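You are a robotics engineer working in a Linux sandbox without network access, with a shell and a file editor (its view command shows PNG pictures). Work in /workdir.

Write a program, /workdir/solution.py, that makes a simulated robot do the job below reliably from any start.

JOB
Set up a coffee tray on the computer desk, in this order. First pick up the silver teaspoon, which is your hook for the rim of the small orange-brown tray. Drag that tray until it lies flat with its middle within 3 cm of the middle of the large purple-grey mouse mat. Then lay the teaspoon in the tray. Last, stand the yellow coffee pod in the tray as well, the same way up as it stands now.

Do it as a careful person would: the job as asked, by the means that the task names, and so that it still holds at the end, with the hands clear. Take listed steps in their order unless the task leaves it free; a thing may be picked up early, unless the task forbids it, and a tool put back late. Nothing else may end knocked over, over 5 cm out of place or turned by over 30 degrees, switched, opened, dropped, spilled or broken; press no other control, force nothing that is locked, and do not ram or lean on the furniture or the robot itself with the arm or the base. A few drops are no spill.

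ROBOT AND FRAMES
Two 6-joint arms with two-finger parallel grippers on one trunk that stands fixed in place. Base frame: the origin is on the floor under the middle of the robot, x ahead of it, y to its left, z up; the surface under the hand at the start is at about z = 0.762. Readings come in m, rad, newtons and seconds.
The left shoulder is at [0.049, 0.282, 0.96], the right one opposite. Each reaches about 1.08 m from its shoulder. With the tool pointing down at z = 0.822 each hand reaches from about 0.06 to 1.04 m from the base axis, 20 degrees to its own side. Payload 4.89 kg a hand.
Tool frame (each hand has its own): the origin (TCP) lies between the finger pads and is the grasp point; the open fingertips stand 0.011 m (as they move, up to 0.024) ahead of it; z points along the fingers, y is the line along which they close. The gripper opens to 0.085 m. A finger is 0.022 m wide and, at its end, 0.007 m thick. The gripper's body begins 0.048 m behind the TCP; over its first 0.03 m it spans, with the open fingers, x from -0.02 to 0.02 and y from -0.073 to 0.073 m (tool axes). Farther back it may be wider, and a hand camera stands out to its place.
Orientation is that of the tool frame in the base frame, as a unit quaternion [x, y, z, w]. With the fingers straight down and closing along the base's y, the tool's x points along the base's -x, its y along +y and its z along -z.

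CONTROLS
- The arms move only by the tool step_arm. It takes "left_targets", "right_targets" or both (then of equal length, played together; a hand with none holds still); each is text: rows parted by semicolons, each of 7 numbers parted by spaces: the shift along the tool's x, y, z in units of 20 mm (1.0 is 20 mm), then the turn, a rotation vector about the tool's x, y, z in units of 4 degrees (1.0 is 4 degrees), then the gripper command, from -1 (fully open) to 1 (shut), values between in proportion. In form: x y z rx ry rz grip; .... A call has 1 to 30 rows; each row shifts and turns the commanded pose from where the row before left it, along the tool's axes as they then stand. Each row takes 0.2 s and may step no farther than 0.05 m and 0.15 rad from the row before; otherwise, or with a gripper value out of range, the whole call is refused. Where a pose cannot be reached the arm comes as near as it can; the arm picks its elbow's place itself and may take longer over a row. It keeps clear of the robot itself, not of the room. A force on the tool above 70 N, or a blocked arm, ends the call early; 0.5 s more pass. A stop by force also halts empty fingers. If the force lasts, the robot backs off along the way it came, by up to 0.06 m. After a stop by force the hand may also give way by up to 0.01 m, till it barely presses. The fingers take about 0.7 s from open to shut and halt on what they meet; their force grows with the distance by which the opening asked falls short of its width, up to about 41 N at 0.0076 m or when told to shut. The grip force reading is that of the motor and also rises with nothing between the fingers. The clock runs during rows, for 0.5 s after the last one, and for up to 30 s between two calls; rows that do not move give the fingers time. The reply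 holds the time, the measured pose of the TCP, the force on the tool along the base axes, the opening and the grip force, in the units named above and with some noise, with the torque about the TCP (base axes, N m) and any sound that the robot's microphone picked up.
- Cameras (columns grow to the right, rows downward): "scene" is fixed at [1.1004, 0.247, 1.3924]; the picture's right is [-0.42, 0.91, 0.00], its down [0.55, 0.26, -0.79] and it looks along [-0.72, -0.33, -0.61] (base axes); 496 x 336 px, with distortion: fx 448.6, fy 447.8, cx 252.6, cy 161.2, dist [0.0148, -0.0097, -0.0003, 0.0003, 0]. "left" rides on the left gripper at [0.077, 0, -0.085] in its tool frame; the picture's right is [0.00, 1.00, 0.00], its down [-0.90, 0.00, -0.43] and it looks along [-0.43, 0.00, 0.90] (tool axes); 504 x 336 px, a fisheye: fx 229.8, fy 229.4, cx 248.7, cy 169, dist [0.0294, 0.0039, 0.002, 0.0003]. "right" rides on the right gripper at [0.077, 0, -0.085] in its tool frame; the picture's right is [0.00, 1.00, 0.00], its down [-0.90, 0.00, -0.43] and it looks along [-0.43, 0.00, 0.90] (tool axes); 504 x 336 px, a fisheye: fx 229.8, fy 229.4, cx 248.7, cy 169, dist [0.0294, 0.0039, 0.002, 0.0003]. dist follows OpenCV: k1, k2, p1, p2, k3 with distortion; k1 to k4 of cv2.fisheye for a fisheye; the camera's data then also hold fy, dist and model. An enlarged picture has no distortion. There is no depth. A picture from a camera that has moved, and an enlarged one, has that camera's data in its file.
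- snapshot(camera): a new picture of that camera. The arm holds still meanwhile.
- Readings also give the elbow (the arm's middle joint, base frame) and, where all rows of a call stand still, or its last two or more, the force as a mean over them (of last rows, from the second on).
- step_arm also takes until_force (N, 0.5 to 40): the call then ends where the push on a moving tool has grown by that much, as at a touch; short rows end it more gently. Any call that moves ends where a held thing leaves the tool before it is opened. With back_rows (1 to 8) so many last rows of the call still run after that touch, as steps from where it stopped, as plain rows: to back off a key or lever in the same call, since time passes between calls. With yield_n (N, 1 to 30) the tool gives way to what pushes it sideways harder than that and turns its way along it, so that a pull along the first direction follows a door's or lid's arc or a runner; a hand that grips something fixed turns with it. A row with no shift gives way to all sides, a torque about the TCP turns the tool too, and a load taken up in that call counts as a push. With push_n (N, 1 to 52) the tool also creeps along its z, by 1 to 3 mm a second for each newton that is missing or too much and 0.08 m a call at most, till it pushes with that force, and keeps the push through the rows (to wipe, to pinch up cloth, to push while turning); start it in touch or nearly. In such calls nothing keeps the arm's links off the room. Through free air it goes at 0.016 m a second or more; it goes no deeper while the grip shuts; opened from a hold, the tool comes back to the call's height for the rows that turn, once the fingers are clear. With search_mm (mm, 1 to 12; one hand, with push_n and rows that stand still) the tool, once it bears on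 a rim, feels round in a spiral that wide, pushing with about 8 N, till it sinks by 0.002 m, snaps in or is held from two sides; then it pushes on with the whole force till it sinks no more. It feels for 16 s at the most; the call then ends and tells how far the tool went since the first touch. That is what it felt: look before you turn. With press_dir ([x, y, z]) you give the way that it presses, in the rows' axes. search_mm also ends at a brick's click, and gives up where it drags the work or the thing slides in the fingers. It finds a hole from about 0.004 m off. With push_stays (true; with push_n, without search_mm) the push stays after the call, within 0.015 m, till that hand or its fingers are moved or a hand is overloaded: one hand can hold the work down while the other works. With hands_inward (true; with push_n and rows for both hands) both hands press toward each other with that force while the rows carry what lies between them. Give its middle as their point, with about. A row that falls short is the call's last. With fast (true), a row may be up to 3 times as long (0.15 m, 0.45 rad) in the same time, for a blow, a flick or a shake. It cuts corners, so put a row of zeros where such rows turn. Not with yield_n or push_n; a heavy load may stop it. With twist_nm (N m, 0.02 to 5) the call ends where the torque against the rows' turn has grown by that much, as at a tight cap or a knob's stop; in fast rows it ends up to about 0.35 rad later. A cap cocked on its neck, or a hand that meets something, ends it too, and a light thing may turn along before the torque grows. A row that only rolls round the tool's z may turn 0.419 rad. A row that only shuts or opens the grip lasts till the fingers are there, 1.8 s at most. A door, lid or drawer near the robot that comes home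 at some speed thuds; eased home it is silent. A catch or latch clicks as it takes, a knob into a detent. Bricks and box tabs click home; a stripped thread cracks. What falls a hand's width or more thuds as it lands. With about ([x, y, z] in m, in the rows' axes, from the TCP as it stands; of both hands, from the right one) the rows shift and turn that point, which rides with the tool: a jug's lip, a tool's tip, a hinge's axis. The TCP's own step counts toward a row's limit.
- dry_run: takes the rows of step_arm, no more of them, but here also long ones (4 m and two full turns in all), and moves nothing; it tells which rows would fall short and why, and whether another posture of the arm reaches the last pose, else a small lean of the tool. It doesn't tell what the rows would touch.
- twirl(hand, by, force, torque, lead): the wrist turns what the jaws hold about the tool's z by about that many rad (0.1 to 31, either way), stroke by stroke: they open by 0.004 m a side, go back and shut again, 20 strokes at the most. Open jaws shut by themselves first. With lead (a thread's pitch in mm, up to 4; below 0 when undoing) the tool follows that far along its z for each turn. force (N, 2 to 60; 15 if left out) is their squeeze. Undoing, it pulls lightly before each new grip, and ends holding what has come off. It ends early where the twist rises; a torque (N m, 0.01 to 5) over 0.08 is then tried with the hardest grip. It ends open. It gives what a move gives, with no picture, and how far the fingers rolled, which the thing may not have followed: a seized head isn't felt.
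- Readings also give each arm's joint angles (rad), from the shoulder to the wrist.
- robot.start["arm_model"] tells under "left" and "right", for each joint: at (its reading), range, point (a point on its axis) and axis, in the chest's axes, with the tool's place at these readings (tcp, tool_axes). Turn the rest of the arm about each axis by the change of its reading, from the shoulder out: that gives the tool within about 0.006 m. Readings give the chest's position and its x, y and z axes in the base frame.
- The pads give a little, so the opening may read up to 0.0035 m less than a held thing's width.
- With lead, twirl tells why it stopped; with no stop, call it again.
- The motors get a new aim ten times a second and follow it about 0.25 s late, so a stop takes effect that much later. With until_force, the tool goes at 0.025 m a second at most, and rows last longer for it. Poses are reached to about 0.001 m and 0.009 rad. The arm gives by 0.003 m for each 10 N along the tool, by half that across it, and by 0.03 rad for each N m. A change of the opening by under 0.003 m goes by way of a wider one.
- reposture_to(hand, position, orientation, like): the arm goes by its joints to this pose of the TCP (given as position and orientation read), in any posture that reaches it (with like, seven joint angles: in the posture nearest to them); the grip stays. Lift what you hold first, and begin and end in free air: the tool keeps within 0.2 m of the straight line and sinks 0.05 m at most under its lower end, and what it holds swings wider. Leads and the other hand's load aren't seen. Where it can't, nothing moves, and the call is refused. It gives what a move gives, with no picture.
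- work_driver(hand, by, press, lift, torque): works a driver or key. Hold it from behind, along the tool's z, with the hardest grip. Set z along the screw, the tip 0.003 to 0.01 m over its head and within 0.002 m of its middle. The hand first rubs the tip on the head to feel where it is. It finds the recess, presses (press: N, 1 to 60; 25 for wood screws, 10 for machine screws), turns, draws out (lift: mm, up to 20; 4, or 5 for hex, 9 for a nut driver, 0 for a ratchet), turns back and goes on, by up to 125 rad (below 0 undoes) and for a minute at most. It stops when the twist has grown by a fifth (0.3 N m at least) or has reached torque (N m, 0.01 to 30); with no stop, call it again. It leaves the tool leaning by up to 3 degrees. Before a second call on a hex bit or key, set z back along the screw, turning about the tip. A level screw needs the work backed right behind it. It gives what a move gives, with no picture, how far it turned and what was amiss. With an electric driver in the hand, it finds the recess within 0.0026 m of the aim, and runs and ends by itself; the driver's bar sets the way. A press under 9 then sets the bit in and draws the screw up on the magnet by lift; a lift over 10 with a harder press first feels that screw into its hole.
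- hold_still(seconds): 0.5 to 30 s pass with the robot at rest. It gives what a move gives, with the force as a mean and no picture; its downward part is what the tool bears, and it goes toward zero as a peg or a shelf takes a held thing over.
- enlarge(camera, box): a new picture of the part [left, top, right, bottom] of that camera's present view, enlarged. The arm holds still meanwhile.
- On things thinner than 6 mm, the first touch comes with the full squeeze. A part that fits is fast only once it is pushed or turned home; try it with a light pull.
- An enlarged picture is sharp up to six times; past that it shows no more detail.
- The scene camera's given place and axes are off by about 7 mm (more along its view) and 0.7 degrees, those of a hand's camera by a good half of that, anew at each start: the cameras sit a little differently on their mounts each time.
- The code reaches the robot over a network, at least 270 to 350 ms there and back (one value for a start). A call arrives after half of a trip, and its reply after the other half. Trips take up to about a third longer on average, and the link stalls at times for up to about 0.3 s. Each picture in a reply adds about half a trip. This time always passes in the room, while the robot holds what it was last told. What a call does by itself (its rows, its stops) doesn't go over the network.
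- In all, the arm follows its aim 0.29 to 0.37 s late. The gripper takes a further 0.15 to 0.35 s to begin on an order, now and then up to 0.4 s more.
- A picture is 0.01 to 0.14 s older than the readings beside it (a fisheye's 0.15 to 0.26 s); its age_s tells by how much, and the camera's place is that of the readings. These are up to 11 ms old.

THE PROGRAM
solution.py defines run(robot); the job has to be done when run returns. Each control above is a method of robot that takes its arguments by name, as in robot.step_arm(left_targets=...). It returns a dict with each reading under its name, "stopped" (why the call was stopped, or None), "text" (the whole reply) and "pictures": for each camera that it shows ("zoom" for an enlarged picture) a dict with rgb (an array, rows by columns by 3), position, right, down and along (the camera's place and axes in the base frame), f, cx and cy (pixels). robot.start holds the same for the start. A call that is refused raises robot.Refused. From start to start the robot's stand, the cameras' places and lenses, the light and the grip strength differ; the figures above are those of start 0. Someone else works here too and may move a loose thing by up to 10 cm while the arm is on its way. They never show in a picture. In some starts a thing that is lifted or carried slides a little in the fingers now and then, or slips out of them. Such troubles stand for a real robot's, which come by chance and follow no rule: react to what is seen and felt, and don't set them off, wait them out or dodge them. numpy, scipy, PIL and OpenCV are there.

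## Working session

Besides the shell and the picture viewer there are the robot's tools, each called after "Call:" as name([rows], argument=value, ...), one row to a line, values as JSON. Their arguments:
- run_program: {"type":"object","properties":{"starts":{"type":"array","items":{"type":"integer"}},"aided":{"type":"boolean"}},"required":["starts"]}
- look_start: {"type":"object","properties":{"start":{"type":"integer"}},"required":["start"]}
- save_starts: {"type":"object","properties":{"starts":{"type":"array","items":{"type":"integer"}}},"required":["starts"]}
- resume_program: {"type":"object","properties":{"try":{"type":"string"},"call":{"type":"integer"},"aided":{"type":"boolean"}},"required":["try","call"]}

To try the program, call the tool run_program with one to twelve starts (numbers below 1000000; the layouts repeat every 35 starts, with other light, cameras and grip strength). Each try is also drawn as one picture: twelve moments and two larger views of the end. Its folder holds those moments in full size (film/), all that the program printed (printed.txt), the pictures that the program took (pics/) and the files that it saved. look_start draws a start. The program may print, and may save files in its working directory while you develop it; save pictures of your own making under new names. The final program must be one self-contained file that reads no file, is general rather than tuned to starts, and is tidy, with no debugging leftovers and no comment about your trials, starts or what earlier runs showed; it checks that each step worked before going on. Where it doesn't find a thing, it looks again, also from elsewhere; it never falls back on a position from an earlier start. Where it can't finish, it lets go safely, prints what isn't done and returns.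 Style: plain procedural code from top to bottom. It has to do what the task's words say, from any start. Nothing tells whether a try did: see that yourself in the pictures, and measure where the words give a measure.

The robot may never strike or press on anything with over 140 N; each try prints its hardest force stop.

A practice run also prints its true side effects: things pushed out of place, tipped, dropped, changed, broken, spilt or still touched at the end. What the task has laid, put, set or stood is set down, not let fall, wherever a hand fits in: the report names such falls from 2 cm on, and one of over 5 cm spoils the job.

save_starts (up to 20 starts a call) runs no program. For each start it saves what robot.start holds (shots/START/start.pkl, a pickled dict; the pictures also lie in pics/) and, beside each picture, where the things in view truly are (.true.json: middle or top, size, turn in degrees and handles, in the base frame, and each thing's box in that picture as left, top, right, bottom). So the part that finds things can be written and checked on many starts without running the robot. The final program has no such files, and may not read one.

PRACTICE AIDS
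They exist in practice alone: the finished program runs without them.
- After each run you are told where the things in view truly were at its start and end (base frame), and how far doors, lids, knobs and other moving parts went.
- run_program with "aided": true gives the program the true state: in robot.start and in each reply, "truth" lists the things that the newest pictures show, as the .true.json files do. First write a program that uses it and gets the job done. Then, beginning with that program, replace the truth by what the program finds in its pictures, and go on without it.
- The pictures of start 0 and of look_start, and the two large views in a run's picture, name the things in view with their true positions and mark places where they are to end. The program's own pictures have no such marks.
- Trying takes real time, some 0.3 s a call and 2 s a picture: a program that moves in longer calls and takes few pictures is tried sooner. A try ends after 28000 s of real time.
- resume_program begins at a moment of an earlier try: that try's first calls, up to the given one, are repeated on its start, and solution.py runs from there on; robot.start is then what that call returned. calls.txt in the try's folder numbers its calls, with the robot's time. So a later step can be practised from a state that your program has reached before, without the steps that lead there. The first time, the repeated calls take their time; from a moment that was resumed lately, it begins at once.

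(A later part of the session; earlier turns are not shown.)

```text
truly, at the end (base frame, m): teaspoon middle [0.394, 0.383, 0.776], turned 89.0 degrees; pod tray middle [0.412, 0.381, 0.772], turned -91.0 degrees; mouse mat middle [0.415, 0.374, 0.763], turned -89.0 degrees; coffee pod middle [0.437, 0.368, 0.788], turned -89.0 degrees; ballpoint pen middle [0.644, 0.397, 0.838], turned -90.0 degrees; ballpoint pen middle [0.644, 0.427, 0.838], turned -90.0 degrees; ballpoint pen middle [0.67, 0.381, 0.838], turned -90.0 degrees; ballpoint pen middle [0.67, 0.412, 0.838], turned -90.0 degrees; ballpoint pen middle [0.67, 0.442, 0.838], turned -90.0 degrees; trinket pot lid middle [0.675, 0.31, 0.84], turned -90.0 degrees; number pad enter key middle [0.371, 0.639, 0.787], slid to -0.0 (shut 0.0, open 0.004); plus key middle [0.409, 0.642, 0.787], slid to -0.0 (shut 0.0, open 0.004); ballpoint pen middle [0.696, 0.397, 0.838], turned -90.0 degrees; subtract key middle [0.428, 0.643, 0.787], slid to -0.0 (shut 0.0, open 0.004); ballpoint pen middle [0.696, 0.427, 0.838], turned -90.0 degrees; pen cup middle [0.67, 0.412, 0.812], turned -90.0 degrees
truly, parts that move: number pad enter key slides from 0 (shut) to 4 (open) mm: -0 at the start, -0 to -0 on the way, -0 at the end; plus key slides from 0 (shut) to 4 (open) mm: -0 at the start, -0 to -0 on the way, -0 at the end; subtract key slides from 0 (shut) to 4 (open) mm: -0 at the start, -0 to -0 on the way, -0 at the end; number pad three key slides from 0 (shut) to 4 (open) mm: -0 at the start, -0 to -0 on the way, -0 at the end; decimal point key slides from 0 (shut) to 4 (open) mm: -0 at the start, -0 to -0 on the way, -0 at the end; number pad six key slides from 0 (shut) to 4 (open) mm: -0 at the start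, -0 to -0 on the way, -0 at the end; number pad nine key slides from 0 (shut) to 4 (open) mm: -0 at the start, -0 to -0 on the way, -0 at the end; multiply key slides from 0 (shut) to 4 (open) mm: -0 at the start, -0 to -0 on the way, -0 at the end
The coffee tray is set up.

start 25: the program ran to its end; ended at 150 s after 58 calls; force stops 0; side effects: none; picture: runs/015_start25/film.png
truly, at the start (base frame, m): teaspoon middle [0.431, -0.064, 0.772], turned -45.0 degrees; pod tray middle [0.633, -0.11, 0.772], turned -135.0 degrees; mouse mat middle [0.593, 0.007, 0.763], turned -134.0 degrees; coffee pod middle [0.633, 0.194, 0.784], turned -135.0 degrees; desk lamp cord middle [0.437, -0.325, 0.842]; decimal point key middle [0.748, 0.252, 0.787], slid to -0.0 (shut 0.0, open 0.004); desk lamp middle [0.561, -0.319, 0.995], turned -135.0 degrees; number pad enter key middle [0.75, 0.225, 0.787], slid to -0.0 (shut 0.0, open 0.004); number pad zero key middle [0.766, 0.273, 0.787], slid to -0.0 (shut 0.0, open 0.004); number pad three key middle [0.762, 0.239, 0.787], slid to -0.0 (shut 0.0, open 0.004); number pad two key middle [0.774, 0.254, 0.787], slid to -0.0 (shut 0.0, open 0.004); number pad six key middle [0.776, 0.227, 0.787], slid to -0.0 (shut 0.0, open 0.004); number pad one key middle [0.787, 0.268, 0.787], slid to -0.0 (shut 0.0, open 0.004); right arrow key middle [0.788, 0.298, 0.787], slid to -0.0 (shut 0.0, open 0.004); desk lamp button middle [0.552, -0.354, 0.779], slid to -0.0 (shut 0.0, open 0.003); number pad five key middle [0.789, 0.241, 0.787], slid to -0.0 (shut 0.0, open 0.004)
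truly, at the end (base frame, m): teaspoon middle [0.573, 0.017, 0.776], turned 31.0 degrees; pod tray middle [0.589, 0.009, 0.772], turned -127.0 degrees; mouse mat middle [0.593, 0.007, 0.763], turned -134.0 degrees; coffee pod middle [0.57, -0.042, 0.788], turned -135.0 degrees; corner studio speaker middle [0.467, -0.741, 1.197], turned -177.0 degrees; ballpoint pen middle [0.772, -0.139, 0.838], turned -135.0 degrees; desk lamp cord middle [0.437, -0.325, 0.842]; ballpoint pen middle [0.793, -0.118, 0.838], turned -135.0 degrees; ballpoint pen middle [0.779, -0.169, 0.838], turned -135.0 degrees; ballpoint pen middle [0.8, -0.147, 0.838], turned -135.0 degrees; ballpoint pen middle [0.822, -0.126, 0.838], turned -135.0 degrees; trinket pot lid middle [0.732, -0.223, 0.84], turned -135.0 degrees; desk lamp middle [0.561, -0.319, 0.995], turned -135.0 degrees; number pad enter key middle [0.75, 0.225, 0.787], slid to -0.0 (shut 0.0, open 0.004); ballpoint pen middle [0.808, -0.176, 0.838], turned -135.0 degrees; computer glass door middle [0.731, -0.323, 1.044], turned to 0.0 degrees (shut 0.0, open 100.0)
truly, parts that move: decimal point key slides from 0 (shut) to 4 (open) mm: -0 at the start, -0 to -0 on the way, -0 at the end; number pad enter key slides from 0 (shut) to 4 (open) mm: -0 at the start, -0 to -0 on the way, -0 at the end; number pad zero key slides from 0 (shut) to 4 (open) mm: -0 at the start, -0 to -0 on the way, -0 at the end; number pad three key slides from 0 (shut) to 4 (open) mm: -0 at the start, -0 to -0 on the way, -0 at the end; number pad two key slides from 0 (shut) to 4 (open) mm: -0 at the start, -0 to -0 on the way, -0 at the end; number pad six key slides from 0 (shut) to 4 (open) mm: -0 at the start, -0 to -0 on the way, -0 at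 the end; number pad one key slides from 0 (shut) to 4 (open) mm: -0 at the start, -0 to -0 on the way, -0 at the end; right arrow key slides from 0 (shut) to 4 (open) mm: -0 at the start, -0 to -0 on the way, -0 at the end
The coffee tray is set up.

start 26: the program ran to its end; ended at 152 s after 79 calls; force stops 0; side effects: none; picture: runs/015_start26/film.png
truly, at the start (base frame, m): teaspoon middle [0.35, 0.21, 0.772], turned 0.0 degrees; pod tray middle [0.525, 0.32, 0.772], turned -90.0 degrees; mouse mat middle [0.415, 0.374, 0.763], turned -89.0 degrees; coffee pod middle [0.31, 0.535, 0.784], turned -90.0 degrees; desk lamp cord middle [0.539, 0.029, 0.842]; desk lamp middle [0.623, 0.121, 0.995], turned -90.0 degrees; subtract key middle [0.428, 0.643, 0.787], slid to -0.0 (shut 0.0, open 0.004); plus key middle [0.409, 0.642, 0.787], slid to -0.0 (shut 0.0, open 0.004); number pad enter key middle [0.371, 0.639, 0.787], slid to -0.0 (shut 0.0, open 0.004); multiply key middle [0.427, 0.662, 0.787], slid to -0.0 (shut 0.0, open 0.004); number pad nine key middle [0.408, 0.661, 0.787], slid to -0.0 (shut 0.0, open 0.004); number pad six key middle [0.389, 0.659, 0.787], slid to -0.0 (shut 0.0, open 0.004); desk lamp button middle [0.64, 0.09, 0.779], slid to -0.0 (shut 0.0, open 0.003); number pad three key middle [0.37, 0.658, 0.787], slid to -0.0 (shut 0.0, open 0.004); divide key middle [0.425, 0.681, 0.787], slid to -0.0 (shut 0.0, open 0.004); decimal point key middle [0.351, 0.657, 0.787], slid to -0.0 (shut 0.0, open 0.004)
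truly, at the end (base frame, m): teaspoon middle [0.397, 0.4, 0.776], turned -85.0 degrees; pod tray middle [0.41, 0.39, 0.772], turned -107.0 degrees; mouse mat middle [0.415, 0.374, 0.763], turned -89.0 degrees; coffee pod middle [0.444, 0.441, 0.788], turned -90.0 degrees; ballpoint pen middle [0.644, 0.397, 0.838], turned -90.0 degrees; ballpoint pen middle [0.644, 0.427, 0.838], turned -90.0 degrees; ballpoint pen middle [0.67, 0.381, 0.838], turned -90.0 degrees; ballpoint pen middle [0.67, 0.412, 0.838], turned -90.0 degrees; ballpoint pen middle [0.67, 0.442, 0.838], turned -90.0 degrees; number pad enter key middle [0.371, 0.639, 0.787], slid to -0.0 (shut 0.0, open 0.004); trinket pot lid middle [0.675, 0.31, 0.84], turned -90.0 degrees; plus key middle [0.409, 0.642, 0.787], slid to -0.0 (shut 0.0, open 0.004); ballpoint pen middle [0.696, 0.397, 0.838], turned -90.0 degrees; subtract key middle [0.428, 0.643, 0.787], slid to -0.0 (shut 0.0, open 0.004); ballpoint pen middle [0.696, 0.427, 0.838], turned -90.0 degrees; pen cup middle [0.67, 0.412, 0.812], turned -90.0 degrees
truly, parts that move: subtract key slides from 0 (shut) to 4 (open) mm: -0 at the start, -0 to -0 on the way, -0 at the end; plus key slides from 0 (shut) to 4 (open) mm: -0 at the start, -0 to -0 on the way, -0 at the end; number pad enter key slides from 0 (shut) to 4 (open) mm: -0 at the start, -0 to -0 on the way, -0 at the end; multiply key slides from 0 (shut) to 4 (open) mm: -0 at the start, -0 to -0 on the way, -0 at the end; number pad nine key slides from 0 (shut) to 4 (open) mm: -0 at the start, -0 to -0 on the way, -0 at the end; number pad six key slides from 0 (shut) to 4 (open) mm: -0 at the start, -0 to -0 on the way, -0 at the end; desk lamp button slides from 0 (shut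) to 3 (open) mm: -0 at the start, -0 to -0 on the way, -0 at the end; number pad three key slides from 0 (shut) to 4 (open) mm: -0 at the start, -0 to -0 on the way, -0 at the end
The coffee tray is set up.

start 27: the program ran to its end; ended at 125 s after 51 calls; force stops 0; side effects: none; picture: runs/015_start27/film.png
truly, at the start (base frame, m): teaspoon middle [0.431, -0.064, 0.772], turned -45.0 degrees; pod tray middle [0.633, -0.109, 0.772], turned -135.0 degrees; mouse mat middle [0.593, 0.007, 0.763], turned -134.0 degrees; coffee pod middle [0.633, 0.195, 0.784], turned -135.0 degrees; desk lamp cord middle [0.437, -0.325, 0.842]; desk lamp middle [0.561, -0.319, 0.995], turned -135.0 degrees; number pad enter key middle [0.75, 0.225, 0.787], slid to -0.0 (shut 0.0, open 0.004); decimal point key middle [0.748, 0.252, 0.787], slid to -0.0 (shut 0.0, open 0.004); number pad three key middle [0.762, 0.239, 0.787], slid to -0.0 (shut 0.0, open 0.004); number pad zero key middle [0.766, 0.273, 0.787], slid to -0.0 (shut 0.0, open 0.004); desk lamp button middle [0.552, -0.353, 0.779], slid to -0.0 (shut 0.0, open 0.003); number pad six key middle [0.776, 0.227, 0.787], slid to -0.0 (shut 0.0, open 0.004); number pad two key middle [0.774, 0.254, 0.787], slid to -0.0 (shut 0.0, open 0.004); plus key middle [0.778, 0.2, 0.787], slid to -0.0 (shut 0.0, open 0.004); number pad five key middle [0.789, 0.241, 0.787], slid to -0.0 (shut 0.0, open 0.004); number pad nine key middle [0.791, 0.214, 0.787], slid to -0.0 (shut 0.0, open 0.004)
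truly, at the end (base frame, m): teaspoon middle [0.574, 0.025, 0.776], turned -135.0 degrees; pod tray middle [0.59, 0.009, 0.772], turned -135.0 degrees; mouse mat middle [0.593, 0.007, 0.763], turned -134.0 degrees; coffee pod middle [0.608, -0.006, 0.788], turned -137.0 degrees; corner studio speaker middle [0.467, -0.741, 1.197], turned -177.0 degrees; computer power button middle [0.641, -0.474, 1.215], slid to -0.0 (shut 0.0, open 0.003); ballpoint pen middle [0.772, -0.139, 0.838], turned -135.0 degrees; ballpoint pen middle [0.793, -0.118, 0.838], turned -135.0 degrees; desk lamp cord middle [0.437, -0.325, 0.842]; ballpoint pen middle [0.779, -0.168, 0.838], turned -135.0 degrees; ballpoint pen middle [0.8, -0.147, 0.838], turned -135.0 degrees; ballpoint pen middle [0.822, -0.125, 0.838], turned -135.0 degrees; trinket pot lid middle [0.732, -0.223, 0.84], turned -135.0 degrees; desk lamp middle [0.561, -0.319, 0.995], turned -135.0 degrees; ballpoint pen middle [0.808, -0.176, 0.838], turned -135.0 degrees; computer glass door middle [0.731, -0.323, 1.044], turned to 0.0 degrees (shut 0.0, open 100.0)
truly, parts that move: number pad enter key slides from 0 (shut) to 4 (open) mm: -0 at the start, -0 to -0 on the way, -0 at the end; decimal point key slides from 0 (shut) to 4 (open) mm: -0 at the start, -0 to -0 on the way, -0 at the end; number pad three key slides from 0 (shut) to 4 (open) mm: -0 at the start, -0 to -0 on the way, -0 at the end; number pad zero key slides from 0 (shut) to 4 (open) mm: -0 at the start, -0 to -0 on the way, -0 at the end; desk lamp button slides from 0 (shut) to 3 (open) mm: -0 at the start, -0 to -0 on the way, -0 at the end; number pad six key slides from 0 (shut) to 4 (open) mm: -0 at the start, -0 to -0 on the way, -0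 at the end; number pad two key slides from 0 (shut) to 4 (open) mm: -0 at the start, -0 to -0 on the way, -0 at the end; plus key slides from 0 (shut) to 4 (open) mm: -0 at the start, -0 to -0 on the way, -0 at the end
The coffee tray is set up.

start 28: the program ran to its end; ended at 134 s after 59 calls; force stops 0; side effects: none; picture: runs/015_start28/film.png
truly, at the start (base frame, m): teaspoon middle [0.35, 0.21, 0.772], turned 0.0 degrees; pod tray middle [0.525, 0.32, 0.772], turned -90.0 degrees; mouse mat middle [0.415, 0.374, 0.763], turned -89.0 degrees; coffee pod middle [0.31, 0.535, 0.784], turned -90.0 degrees; desk lamp cord middle [0.539, 0.029, 0.842]; desk lamp middle [0.623, 0.121, 0.995], turned -90.0 degrees; highest c synthesizer key middle [0.591, 0.63, 0.794], turned to -0.0 degrees (shut 0.0, open 4.0); subtract key middle [0.428, 0.643, 0.787], slid to -0.0 (shut 0.0, open 0.004); treble b synthesizer key middle [0.586, 0.648, 0.794], turned to -0.0 degrees (shut 0.0, open 4.0); treble a synthesizer key middle [0.579, 0.669, 0.794], turned to -0.0 degrees (shut 0.0, open 4.0); multiply key middle [0.427, 0.662, 0.787], slid to -0.0 (shut 0.0, open 0.004); treble a sharp synthesizer key middle [0.606, 0.662, 0.802], turned to -0.0 degrees (shut 0.0, open 4.0); plus key middle [0.409, 0.642, 0.787], slid to -0.0 (shut 0.0, open 0.004); number pad nine key middle [0.408, 0.661, 0.787], slid to -0.0 (shut 0.0, open 0.004); treble g sharp synthesizer key middle [0.604, 0.682, 0.802], turned to -0.0 degrees (shut 0.0, open 4.0); treble g synthesizer key middle [0.577, 0.689, 0.794], turned to -0.0 degrees (shut 0.0, open 4.0)
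truly, at the end (base frame, m): teaspoon middle [0.392, 0.379, 0.776], turned 89.0 degrees; pod tray middle [0.412, 0.377, 0.772], turned -91.0 degrees; mouse mat middle [0.415, 0.374, 0.763], turned -89.0 degrees; coffee pod middle [0.435, 0.334, 0.788], turned -90.0 degrees; ballpoint pen middle [0.644, 0.397, 0.838], turned -90.0 degrees; ballpoint pen middle [0.644, 0.427, 0.838], turned -90.0 degrees; ballpoint pen middle [0.67, 0.381, 0.838], turned -90.0 degrees; ballpoint pen middle [0.67, 0.412, 0.838], turned -90.0 degrees; ballpoint pen middle [0.67, 0.442, 0.838], turned -90.0 degrees; trinket pot lid middle [0.675, 0.31, 0.84], turned -90.0 degrees; number pad enter key middle [0.371, 0.639, 0.787], slid to -0.0 (shut 0.0, open 0.004); plus key middle [0.409, 0.642, 0.787], slid to -0.0 (shut 0.0, open 0.004); ballpoint pen middle [0.696, 0.397, 0.838], turned -90.0 degrees; subtract key middle [0.428, 0.643, 0.787], slid to -0.0 (shut 0.0, open 0.004); ballpoint pen middle [0.696, 0.427, 0.838], turned -90.0 degrees; pen cup middle [0.67, 0.412, 0.812], turned -90.0 degrees
truly, parts that move: highest c synthesizer key turns from 0 (shut) to 4 (open) degrees: -0 at the start, -0 to -0 on the way, -0 at the end; subtract key slides from 0 (shut) to 4 (open) mm: -0 at the start, -0 to -0 on the way, -0 at the end; treble b synthesizer key turns from 0 (shut) to 4 (open) degrees: -0 at the start, -0 to -0 on the way, -0 at the end; treble a synthesizer key turns from 0 (shut) to 4 (open) degrees: -0 at the start, -0 to -0 on the way, -0 at the end; multiply key slides from 0 (shut) to 4 (open) mm: -0 at the start, -0 to -0 on the way, -0 at the end; treble a sharp synthesizer key turns from 0 (shut) to 4 (open) degrees: -0 at the start, -0 to -0 on the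 way, -0 at the end; plus key slides from 0 (shut) to 4 (open) mm: -0 at the start, -0 to -0 on the way, -0 at the end; number pad nine key slides from 0 (shut) to 4 (open) mm: -0 at the start, -0 to -0 on the way, -0 at the end
The coffee tray is set up.

start 29: the program ran to its end; ended at 287 s after 116 calls; force stops 0; side effects: none; picture: runs/015_start29/film.png
truly, at the start (base frame, m): teaspoon middle [0.431, -0.064, 0.772], turned -45.0 degrees; pod tray middle [0.633, -0.109, 0.772], turned -135.0 degrees; mouse mat middle [0.593, 0.007, 0.763], turned -134.0 degrees; coffee pod middle [0.633, 0.195, 0.784], turned -135.0 degrees; desk lamp cord middle [0.437, -0.325, 0.842]; decimal point key middle [0.748, 0.252, 0.787], slid to -0.0 (shut 0.0, open 0.004); number pad enter key middle [0.75, 0.225, 0.787], slid to -0.0 (shut 0.0, open 0.004); number pad three key middle [0.762, 0.239, 0.787], slid to -0.0 (shut 0.0, open 0.004); number pad zero key middle [0.766, 0.273, 0.787], slid to -0.0 (shut 0.0, open 0.004); number pad two key middle [0.774, 0.254, 0.787], slid to -0.0 (shut 0.0, open 0.004); number pad six key middle [0.776, 0.227, 0.787], slid to -0.0 (shut 0.0, open 0.004); plus key middle [0.778, 0.2, 0.787], slid to -0.0 (shut 0.0, open 0.004); number pad five key middle [0.789, 0.241, 0.787], slid to -0.0 (shut 0.0, open 0.004); number pad one key middle [0.787, 0.268, 0.787], slid to -0.0 (shut 0.0, open 0.004); number pad nine key middle [0.791, 0.214, 0.787], slid to -0.0 (shut 0.0, open 0.004); number pad four key middle [0.801, 0.256, 0.787], slid to -0.0 (shut 0.0, open 0.004)
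truly, at the end (base frame, m): teaspoon middle [0.588, 0.014, 0.776], turned -136.0 degrees; pod tray middle [0.6, 0.0, 0.772], turned -136.0 degrees; mouse mat middle [0.593, 0.007, 0.763], turned -134.0 degrees; coffee pod middle [0.616, -0.018, 0.788], turned -137.0 degrees; corner studio speaker middle [0.467, -0.741, 1.197], turned -177.0 degrees; computer power button middle [0.641, -0.474, 1.215], slid to -0.0 (shut 0.0, open 0.003); ballpoint pen middle [0.772, -0.139, 0.838], turned -135.0 degrees; ballpoint pen middle [0.793, -0.118, 0.838], turned -135.0 degrees; desk lamp cord middle [0.437, -0.325, 0.842]; ballpoint pen middle [0.779, -0.168, 0.838], turned -135.0 degrees; ballpoint pen middle [0.8, -0.147, 0.838], turned -135.0 degrees; ballpoint pen middle [0.822, -0.125, 0.838], turned -135.0 degrees; trinket pot lid middle [0.732, -0.223, 0.84], turned -135.0 degrees; ballpoint pen middle [0.808, -0.176, 0.838], turned -135.0 degrees; desk lamp middle [0.561, -0.319, 0.995], turned -135.0 degrees; computer glass door middle [0.731, -0.323, 1.044], turned to 0.0 degrees (shut 0.0, open 100.0)
truly, parts that move: decimal point key slides from 0 (shut) to 4 (open) mm: -0 at the start, -0 to -0 on the way, -0 at the end; number pad enter key slides from 0 (shut) to 4 (open) mm: -0 at the start, -0 to -0 on the way, -0 at the end; number pad three key slides from 0 (shut) to 4 (open) mm: -0 at the start, -0 to -0 on the way, -0 at the end; number pad zero key slides from 0 (shut) to 4 (open) mm: -0 at the start, -0 to -0 on the way, -0 at the end; number pad two key slides from 0 (shut) to 4 (open) mm: -0 at the start, -0 to -0 on the way, -0 at the end; number pad six key slides from 0 (shut) to 4 (open) mm: -0 at the start, -0 to -0 on the way, -0 at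 the end; plus key slides from 0 (shut) to 4 (open) mm: -0 at the start, -0 to -0 on the way, -0 at the end; number pad five key slides from 0 (shut) to 4 (open) mm: -0 at the start, -0 to -0 on the way, -0 at the end
The coffee tray is set up.

start 30: the program ran to its end; ended at 168 s after 66 calls; force stops 0; side effects: none; picture: runs/015_start30/film.png
truly, at the start (base frame, m): teaspoon middle [0.431, -0.064, 0.772], turned -45.0 degrees; pod tray middle [0.633, -0.109, 0.772], turned -135.0 degrees; mouse mat middle [0.593, 0.007, 0.763], turned -134.0 degrees; coffee pod middle [0.633, 0.195, 0.784], turned -135.0 degrees; desk lamp cord middle [0.437, -0.325, 0.842]; desk lamp middle [0.561, -0.319, 0.995], turned -135.0 degrees; decimal point key middle [0.748, 0.252, 0.787], slid to -0.0 (shut 0.0, open 0.004); number pad enter key middle [0.75, 0.225, 0.787], slid to -0.0 (shut 0.0, open 0.004); computer glass door middle [0.731, -0.323, 1.044], turned to 0.0 degrees (shut 0.0, open 100.0); number pad three key middle [0.762, 0.239, 0.787], slid to -0.0 (shut 0.0, open 0.004); number pad zero key middle [0.766, 0.273, 0.787], slid to -0.0 (shut 0.0, open 0.004); number pad two key middle [0.774, 0.254, 0.787], slid to -0.0 (shut 0.0, open 0.004); number pad six key middle [0.776, 0.227, 0.787], slid to -0.0 (shut 0.0, open 0.004); plus key middle [0.778, 0.2, 0.787], slid to -0.0 (shut 0.0, open 0.004); number pad one key middle [0.787, 0.268, 0.787], slid to -0.0 (shut 0.0, open 0.004); desk lamp button middle [0.552, -0.353, 0.779], slid to -0.0 (shut 0.0, open 0.003)
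truly, at the end (base frame, m): teaspoon middle [0.57, 0.022, 0.776], turned 53.0 degrees; pod tray middle [0.59, 0.014, 0.772], turned -125.0 degrees; mouse mat middle [0.593, 0.007, 0.763], turned -134.0 degrees; coffee pod middle [0.606, -0.006, 0.788], turned -135.0 degrees; corner studio speaker middle [0.467, -0.741, 1.197], turned -177.0 degrees; ballpoint pen middle [0.772, -0.139, 0.838], turned -135.0 degrees; ballpoint pen middle [0.793, -0.118, 0.838], turned -135.0 degrees; desk lamp cord middle [0.437, -0.325, 0.842]; ballpoint pen middle [0.779, -0.168, 0.838], turned -135.0 degrees; ballpoint pen middle [0.8, -0.147, 0.838], turned -135.0 degrees; ballpoint pen middle [0.822, -0.125, 0.838], turned -135.0 degrees; trinket pot lid middle [0.732, -0.223, 0.84], turned -135.0 degrees; desk lamp middle [0.561, -0.319, 0.995], turned -135.0 degrees; number pad enter key middle [0.75, 0.225, 0.787], slid to -0.0 (shut 0.0, open 0.004); ballpoint pen middle [0.808, -0.176, 0.838], turned -135.0 degrees; plus key middle [0.778, 0.2, 0.787], slid to -0.0 (shut 0.0, open 0.004)
truly, parts that move: decimal point key slides from 0 (shut) to 4 (open) mm: -0 at the start, -0 to -0 on the way, -0 at the end; number pad enter key slides from 0 (shut) to 4 (open) mm: -0 at the start, -0 to -0 on the way, -0 at the end; computer glass door turns from 0 (shut) to 100 (open) degrees: 0 at the start, 0 to 0 on the way, 0 at the end; number pad three key slides from 0 (shut) to 4 (open) mm: -0 at the start, -0 to -0 on the way, -0 at the end; number pad zero key slides from 0 (shut) to 4 (open) mm: -0 at the start, -0 to -0 on the way, -0 at the end; number pad two key slides from 0 (shut) to 4 (open) mm: -0 at the start, -0 to -0 on the way, -0 at the end; number pad six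 key slides from 0 (shut) to 4 (open) mm: -0 at the start, -0 to -0 on the way, -0 at the end; plus key slides from 0 (shut) to 4 (open) mm: -0 at the start, -0 to -0 on the way, -0 at the end
The coffee tray is set up.

start 36: the program ran to its end; ended at 131 s after 59 calls; force stops 0; side effects: none; picture: runs/015_start36/film.png
truly, at the start (base frame, m): teaspoon middle [0.35, 0.21, 0.772], turned 0.0 degrees; pod tray middle [0.525, 0.32, 0.772], turned -90.0 degrees; mouse mat middle [0.415, 0.374, 0.763], turned -89.0 degrees; coffee pod middle [0.31, 0.535, 0.784], turned -90.0 degrees; desk lamp cord middle [0.539, 0.029, 0.842]; desk lamp middle [0.623, 0.121, 0.995], turned -90.0 degrees; desk lamp button middle [0.64, 0.09, 0.779], slid to -0.0 (shut 0.0, open 0.003); computer glass door middle [0.745, 0.238, 1.044], turned to 0.0 degrees (shut 0.0, open 100.0); plus key middle [0.409, 0.642, 0.787], slid to -0.0 (shut 0.0, open 0.004); number pad enter key middle [0.371, 0.639, 0.787], slid to -0.0 (shut 0.0, open 0.004); subtract key middle [0.428, 0.643, 0.787], slid to -0.0 (shut 0.0, open 0.004); number pad six key middle [0.389, 0.659, 0.787], slid to -0.0 (shut 0.0, open 0.004); number pad nine key middle [0.408, 0.661, 0.787], slid to -0.0 (shut 0.0, open 0.004); number pad three key middle [0.37, 0.658, 0.787], slid to -0.0 (shut 0.0, open 0.004); multiply key middle [0.427, 0.662, 0.787], slid to -0.0 (shut 0.0, open 0.004); decimal point key middle [0.351, 0.657, 0.787], slid to -0.0 (shut 0.0, open 0.004)
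truly, at the end (base frame, m): teaspoon middle [0.393, 0.379, 0.776], turned 84.0 degrees; pod tray middle [0.413, 0.375, 0.772], turned -95.0 degrees; mouse mat middle [0.415, 0.374, 0.763], turned -89.0 degrees; coffee pod middle [0.433, 0.351, 0.788], turned -90.0 degrees; ballpoint pen middle [0.644, 0.397, 0.838], turned -90.0 degrees; ballpoint pen middle [0.644, 0.427, 0.838], turned -90.0 degrees; ballpoint pen middle [0.67, 0.381, 0.838], turned -90.0 degrees; ballpoint pen middle [0.67, 0.412, 0.838], turned -90.0 degrees; ballpoint pen middle [0.67, 0.442, 0.838], turned -90.0 degrees; trinket pot lid middle [0.675, 0.31, 0.84], turned -90.0 degrees; number pad enter key middle [0.371, 0.639, 0.787], slid to -0.0 (shut 0.0, open 0.004); plus key middle [0.409, 0.642, 0.787], slid to -0.0 (shut 0.0, open 0.004); ballpoint pen middle [0.696, 0.397, 0.838], turned -90.0 degrees; subtract key middle [0.428, 0.643, 0.787], slid to -0.0 (shut 0.0, open 0.004); ballpoint pen middle [0.696, 0.427, 0.838], turned -90.0 degrees; computer glass door middle [0.745, 0.238, 1.044], turned to 0.0 degrees (shut 0.0, open 100.0)
truly, parts that move: desk lamp button slides from 0 (shut) to 3 (open) mm: -0 at the start, -0 to -0 on the way, -0 at the end; computer glass door turns from 0 (shut) to 100 (open) degrees: 0 at the start, 0 to 0 on the way, 0 at the end; plus key slides from 0 (shut) to 4 (open) mm: -0 at the start, -0 to -0 on the way, -0 at the end; number pad enter key slides from 0 (shut) to 4 (open) mm: -0 at the start, -0 to -0 on the way, -0 at the end; subtract key slides from 0 (shut) to 4 (open) mm: -0 at the start, -0 to -0 on the way, -0 at the end; number pad six key slides from 0 (shut) to 4 (open) mm: -0 at the start, -0 to -0 on the way, -0 at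 the end; number pad nine key slides from 0 (shut) to 4 (open) mm: -0 at the start, -0 to -0 on the way, -0 at the end; number pad three key slides from 0 (shut) to 4 (open) mm: -0 at the start, -0 to -0 on the way, -0 at the end
The coffee tray is set up.

start 39: the program ran to its end; ended at 140 s after 65 calls; force stops 0; side effects: none; picture: runs/015_start39/film.png
truly, at the start (base frame, m): teaspoon middle [0.35, 0.21, 0.772], turned 0.0 degrees; pod tray middle [0.525, 0.32, 0.772], turned -90.0 degrees; mouse mat middle [0.415, 0.374, 0.763], turned -89.0 degrees; coffee pod middle [0.31, 0.535, 0.784], turned -90.0 degrees; desk lamp cord middle [0.539, 0.029, 0.842]; desk lamp middle [0.623, 0.121, 0.995], turned -90.0 degrees; number pad enter key middle [0.371, 0.639, 0.787], slid to -0.0 (shut 0.0, open 0.004); plus key middle [0.409, 0.642, 0.787], slid to -0.0 (shut 0.0, open 0.004); subtract key middle [0.428, 0.643, 0.787], slid to -0.0 (shut 0.0, open 0.004); decimal point key middle [0.351, 0.657, 0.787], slid to -0.0 (shut 0.0, open 0.004); number pad three key middle [0.37, 0.658, 0.787], slid to -0.0 (shut 0.0, open 0.004); number pad six key middle [0.389, 0.659, 0.787], slid to -0.0 (shut 0.0, open 0.004); number pad nine key middle [0.408, 0.661, 0.787], slid to -0.0 (shut 0.0, open 0.004); multiply key middle [0.427, 0.662, 0.787], slid to -0.0 (shut 0.0, open 0.004); desk lamp button middle [0.64, 0.09, 0.779], slid to -0.0 (shut 0.0, open 0.003); number pad two key middle [0.368, 0.677, 0.787], slid to -0.0 (shut 0.0, open 0.004)
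truly, at the end (base frame, m): teaspoon middle [0.402, 0.38, 0.776], turned 87.0 degrees; pod tray middle [0.417, 0.375, 0.772], turned -93.0 degrees; mouse mat middle [0.415, 0.374, 0.763], turned -89.0 degrees; coffee pod middle [0.44, 0.334, 0.788], turned -89.0 degrees; ballpoint pen middle [0.644, 0.397, 0.838], turned -90.0 degrees; ballpoint pen middle [0.644, 0.427, 0.838], turned -90.0 degrees; ballpoint pen middle [0.67, 0.381, 0.838], turned -90.0 degrees; ballpoint pen middle [0.67, 0.412, 0.838], turned -90.0 degrees; ballpoint pen middle [0.67, 0.442, 0.838], turned -90.0 degrees; trinket pot lid middle [0.675, 0.31, 0.84], turned -90.0 degrees; ballpoint pen middle [0.696, 0.397, 0.838], turned -90.0 degrees; ballpoint pen middle [0.696, 0.427, 0.838], turned -90.0 degrees; number pad enter key middle [0.371, 0.639, 0.787], slid to -0.0 (shut 0.0, open 0.004); computer glass door middle [0.745, 0.238, 1.044], turned to 0.0 degrees (shut 0.0, open 100.0); pen cup middle [0.67, 0.412, 0.812], turned -90.0 degrees; plus key middle [0.409, 0.642, 0.787], slid to -0.0 (shut 0.0, open 0.004)
truly, parts that move: number pad enter key slides from 0 (shut) to 4 (open) mm: -0 at the start, -0 to -0 on the way, -0 at the end; plus key slides from 0 (shut) to 4 (open) mm: -0 at the start, -0 to -0 on the way, -0 at the end; subtract key slides from 0 (shut) to 4 (open) mm: -0 at the start, -0 to -0 on the way, -0 at the end; decimal point key slides from 0 (shut) to 4 (open) mm: -0 at the start, -0 to -0 on the way, -0 at the end; number pad three key slides from 0 (shut) to 4 (open) mm: -0 at the start, -0 to -0 on the way, -0 at the end; number pad six key slides from 0 (shut) to 4 (open) mm: -0 at the start, -0 to -0 on the way, -0 at the end; number pad nine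 key slides from 0 (shut) to 4 (open) mm: -0 at the start, -0 to -0 on the way, -0 at the end; multiply key slides from 0 (shut) to 4 (open) mm: -0 at the start, -0 to -0 on the way, -0 at the end
The coffee tray is set up.
```

```bash
cd /workdir && python dev/summ.py 015; grep -E "TRUE spoon|PULL|^   d" runs/015_start29/log.txt | cut -c1-130 | head -90
```

```text
015_start21 S no-spoon(d02 0.01) grip P P S pod S 
      off 3mm turn -2 spoon tilt 5 pod z 0.788 tilt 0 | mat 5@d00/2.13 tray 13@d08/0.64 spoon 8@d10/0.37 pod 8@d00/0.51
015_start22 S no-spoon(d02 0.01) grip P flip@pull_tray P P S pod S 
      off 10mm turn 8 spoon tilt 0 pod z 0.788 tilt 0 | mat 6@d12/1.89 tray 7@d00/0.82 spoon 7@d00/0.41 pod 4@d16/0.38
015_start23 S grip P P S pod S 
      off 4mm turn 0 spoon tilt 5 pod z 0.788 tilt 0 | mat 4@d00/1.92 tray 7@d00/1.01 spoon 9@d00/0.51 pod 9@d09/0.51
015_start24 S grip P P S pod S 
      off 8mm turn -2 spoon tilt 5 pod z 0.788 tilt 0 | mat 4@d00/1.90 tray 5@d00/0.97 spoon 11@d11/0.43 pod 7@d09/0.48
015_start25 S no-spoon(d02 0.01) grip flip@take_spoon P P S pod S 
      off 4mm turn 7 spoon tilt 0 pod z 0.788 tilt 0 | mat 8@d00/2.02 tray 7@d00/0.88 spoon 8@d03/0.33 pod 6@d14/0.47
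015_start26 S grip P flip@pull_tray P P S pod S 
      off 17mm turn -18 spoon tilt 0 pod z 0.788 tilt 0 | mat 6@d00/1.95 tray 6@d00/1.06 spoon 7@d00/0.45 pod 4@d11/0.56
015_start27 S grip P P S pod S 
      off 4mm turn -1 spoon tilt 5 pod z 0.788 tilt 0 | mat 4@d00/2.23 tray 4@d07/1.08 spoon 4@d00/0.46 pod 6@d09/0.55
015_start28 S grip P P S pod S 
      off 4mm turn -2 spoon tilt 5 pod z 0.788 tilt 0 | mat 4@d00/1.93 tray 4@d00/1.04 spoon 4@d11/0.48 pod 5@d09/0.50
015_start29 S grip P SLIP@drag_tray S grip P P S grip SLIP@drag_tray S grip P P S pod S 
      off 10mm turn -2 spoon tilt 5 pod z 0.788 tilt 0 | mat 3@d00/2.20 tray 7@d21/0.67 spoon 18@d06/0.25 pod 5@d00/0.54
015_start30 S grip P flip@pull_tray P SLIP@lay_spoon S grip S pod S 
      off 8mm turn 9 spoon tilt 13 pod z 0.788 tilt 0 | mat 4@d00/1.95 tray 5@d14/1.06 spoon 9@d08/0.49 pod 5@d12/0.56
015_start36 S grip P P S pod S 
      off 2mm turn -6 spoon tilt 5 pod z 0.788 tilt 0 | mat 4@d00/1.91 tray 6@d00/1.07 spoon 7@d11/0.44 pod 5@d07/0.56
015_start39 S no-spoon(d02 0.01) grip P P S pod S 
      off 2mm turn -4 spoon tilt 0 pod z 0.788 tilt 0 | mat 4@d00/1.92 tray 13@d08/0.70 spoon 8@d14/0.43 pod 7@d00/0.34
      TRUE spoon [0.431, -0.064, 0.772] -45.0 0 
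   d00 mat OK [0.596 0.007] 46 s 2.28 err [ 3. -0.] 0 shift 0.003
   d00 tray OK [ 0.634 -0.109] 44 s 1.38 err [1. 0.] -0.6
   d00 spoon OK [ 0.438 -0.069] -48 s 0.38 err [ 7. -5.] -3.5
   d00 pod OK [0.634 0.19 ] 0 s 0.76 err [ 1. -5.] -0.0
   d01 spoon OK [ 0.428 -0.061] -44 s 0.61 err [-3.  3.] 1.1
   d02 spoon OK [ 0.429 -0.062] -44 s 0.53 err [-2.  2.] 0.6
   PULL [134. 134.  34.] sag 1.7 lever 0.081
      TRUE spoon [0.61, -0.004, 0.779] 143.0 9 
   d03 mat OK [0.596 0.007] 46 s 2.21 err [ 3. -0.] 0 shift 0.003
   d03 tray OK [ 0.634 -0.109] 45 s 1.41 err [1. 0.] -0.5
   d03 spoon OK [ 0.609 -0.001] 140 s 0.31 err [-1.  3.] -2.7
   d03 pod OK [0.634 0.19 ] 0 s 0.76 err [ 1. -5.] -0.0
   d04 spoon OK [ 0.627 -0.003] 318 s 0.36 err [17.  1.] 174.6
   d05 spoon OK [ 0.609 -0.003] 139 s 0.48 err [-1.  1.] -3.6
   d06 spoon OK [ 0.628 -0.003] 318 s 0.35 err [18.  1.] 174.8
   d07 spoon OK [ 0.617 -0.011] 324 s 0.42 err [ 7. -7.] -178.9
   d08 spoon OK [ 0.616 -0.01 ] 315 s 0.25 err [ 6. -6.] 171.9
   PULL [135. 135.  34.] sag 1.7 lever 0.081
      TRUE spoon [0.649, -0.126, 0.845] -45.0 19 in hand c [ 8.  0. 12.] handle [27.  0.  6.]
   d09 tray OK [ 0.637 -0.112] 45 s 1.16 err [ 4. -3.] -0.4
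      TRUE spoon [0.609, -0.003, 0.812] -37.0 15 in hand c [ 9.  0. 11.] handle [27. -0.  6.]
   d10 tray OK [ 0.635 -0.107] 45 s 0.69 err [2. 2.] -0.4
   PULL [135. 135.  39.] sag -2.7 lever 0.081
      TRUE spoon [0.651, -0.123, 0.844] -45.0 23 in hand c [ 8.  0. 11.] handle [27.  1.  6.]
   d11 tray OK [ 0.637 -0.112] 45 s 1.08 err [ 4. -3.] -0.2
      TRUE spoon [0.608, -0.003, 0.813] -38.0 18 in hand c [ 9. -1. 10.] handle [28.  0.  4.]
   d12 tray OK [ 0.635 -0.107] 45 s 0.67 err [2. 2.] -0.2
      TRUE spoon [0.62, -0.094, 0.776] 45.0 0 
   d13 mat OK [0.596 0.007] 46 s 2.20 err [ 3. -0.] 0 shift 0.003
   d13 tray OK [ 0.634 -0.109] 44 s 1.46 err [1. 0.] -0.6
   d13 spoon OK [ 0.624 -0.095] 41 s 0.51 err [ 4. -1.] -4.1
   d13 pod OK [0.634 0.19 ] 0 s 0.75 err [ 1. -5.] -0.0
   d14 spoon OK [ 0.62  -0.094] 45 s 0.70 err [ 0. -0.] -0.2
   d15 spoon OK [ 0.62  -0.094] 47 s 0.57 err [ 0. -0.] 1.7
      TRUE spoon [0.611, -0.058, 0.778] 101.0 7 
   d16 mat OK [0.596 0.007] 46 s 2.21 err [ 3. -0.] 0 shift 0.003
   d16 tray OK [ 0.634 -0.109] 45 s 1.44 err [1. 0.] -0.5
   d16 spoon OK [ 0.613 -0.052] 102 s 0.43 err [2. 6.] 0.5
   d16 pod OK [0.634 0.19 ] 0 s 0.76 err [ 1. -5.] -0.0
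   d17 spoon OK [ 0.612 -0.055] 100 s 0.45 err [1. 3.] -0.8
   d18 spoon OK [ 0.61  -0.061] 109 s 0.36 err [-1. -3.] 8.1
   PULL [135. 135.  34.] sag 1.7 lever 0.095
      TRUE spoon [0.651, -0.126, 0.843] 135.0 41 in hand c [23.  0. 15.] handle [ 4. -0. 14.]
   d19 tray OK [ 0.637 -0.112] 45 s 1.08 err [ 4. -3.] -0.4
      TRUE spoon [0.601, 0.003, 0.808] 143.0 7 in hand c [19. -0. 15.] handle [-0.  0. 13.]
   d20 tray OK [ 0.566 -0.038] 45 s 1.11 err [ 4. -0.] -0.4
   PULL [45. 45. 37.] sag -1.3 lever 0.088
      TRUE spoon [0.572, -0.03, 0.84] 45.0 45 in hand c [17. -0. 16.] handle [-2.  0. 13.]
   d21 tray OK [ 0.558 -0.044] 44 s 1.04 err [-4. -6.] -0.8
      TRUE spoon [0.603, 0.002, 0.811] 143.0 3 in hand c [17. -0. 12.] handle [-2.  0. 12.]
   d22 tray OK [ 0.602 -0.002] 44 s 1.10 err [ 2. -2.] -0.3
      TRUE spoon [0.588, 0.014, 0.776] -136.0 5 
   d23 mat OK [0.596 0.007] 46 s 2.27 err [ 3. -0.] 0 shift 0.003
   d23 tray OK [ 0.602 -0.001] 44 s 1.63 err [ 2. -1.] -0.2
   d23 spoon OK [0.59 0.01] 224 s 0.58 err [ 2. -4.] -0.4
   d23 pod OK [0.634 0.19 ] 0 s 0.75 err [ 1. -5.] -0.0
   d24 pod OK [0.633 0.194] 0 s 0.88 err [ 0. -1.] -0.0
   d25 pod OK [0.63  0.196] 0 s 0.54 err [-3.  1.] -0.0
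   d26 tray OK [ 0.602 -0.002] 44 s 1.08 err [ 2. -2.] -0.0
   d27 mat OK [0.596 0.007] 46 s 2.28 err [ 3. -0.] 0 shift 0.003
   d27 tray OK [ 0.602 -0.001] 43 s 1.58 err [ 2. -1.] -0.5
   d27 spoon OK [0.59  0.011] 224 s 0.50 err [ 2. -3.] 0.3
   d27 pod OK [ 0.617 -0.017] 0 s 0.60 err [1. 1.] -0.0
```

```bash
cd /workdir && cat dev/t_lk.py | head -30; python dev/t_lk.py s 015_start29/d03_ 015_start29/d04_ 015_start29/d05_ 015_start29/d06_ 015_start29/d07_ 015_start29/d08_ 015_start29/d17_ 015_start29/d18_
```

```text
import sys,pickle,cv2,numpy as np,os
sys.path.insert(0,'dev')
import main as M
from main import *
kind=sys.argv[1]; ims=[]
G={}
_l=M.locate
def ll(likeness,*a):
    G['l']=likeness; return _l(likeness,*a[:-1],0)
M.locate=ll
import glob
for f in sys.argv[2:]:
    f=glob.glob('runs/'+f+'*')[0]
    d=pickle.load(open(f,'rb')); sf=os.path.dirname(f)+'/shift.txt'
    pic=advanced(masked(d['cam'],d['name'],d['now']),float(open(sf).read()) if os.path.exists(sf) else 0)
    def T(n):
        t=d['truth'][n]; return Found(np.array(t['centre'])*[1,1,0],np.radians(t['yaw']))
    th={'mat':T('mouse mat'),'tray':T('pod tray')}
    if kind=='s': t=T('teaspoon'); r=M.find_spoon(pic,th,t,0.12,PI); h=MAT_TOP+0.008; reach=0.125; ol=lambda u,v:np.minimum(bowl_outline(u,v),handle_outline(u,v))
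    else: t=T('coffee pod'); r=M.find_pod(pic,t,0.1); h=MAT_TOP+0.041; reach=0.06; ol=pod_outline
    cell=reach/150
    col,seen=top_view(pic,t.place,reach,cell,h)
    im=np.uint8(np.clip(np.exp(col)-8,0,255))[:,:,::-1].copy()
    lk=cv2.resize(np.float32(G['l'](t.place,reach,0.001)),im.shape[:2],interpolation=cv2.INTER_NEAREST)
    im2=cv2.cvtColor(np.uint8(np.clip(lk,0,1)*255),cv2.COLOR_GRAY2BGR)
    x,y=grid(t.place,reach,cell)
    im2[abs(outside(ol,t,x,y))<cell/2]=(0,255,0); im2[abs(outside(ol,r,x,y))<cell/2]=(0,0,255)
    cv2.putText(im,f[5:-4]+' %.2f'%r.score,(2,12),0,0.4,(0,255,0),1)
    ims.append(np.vstack([im,im2]))
rows=[np.hstack(ims[i:i+5]+[ims[0]*0]*(5-len(ims[i:i+5]))) for i in range(0,len(ims),5)]
```

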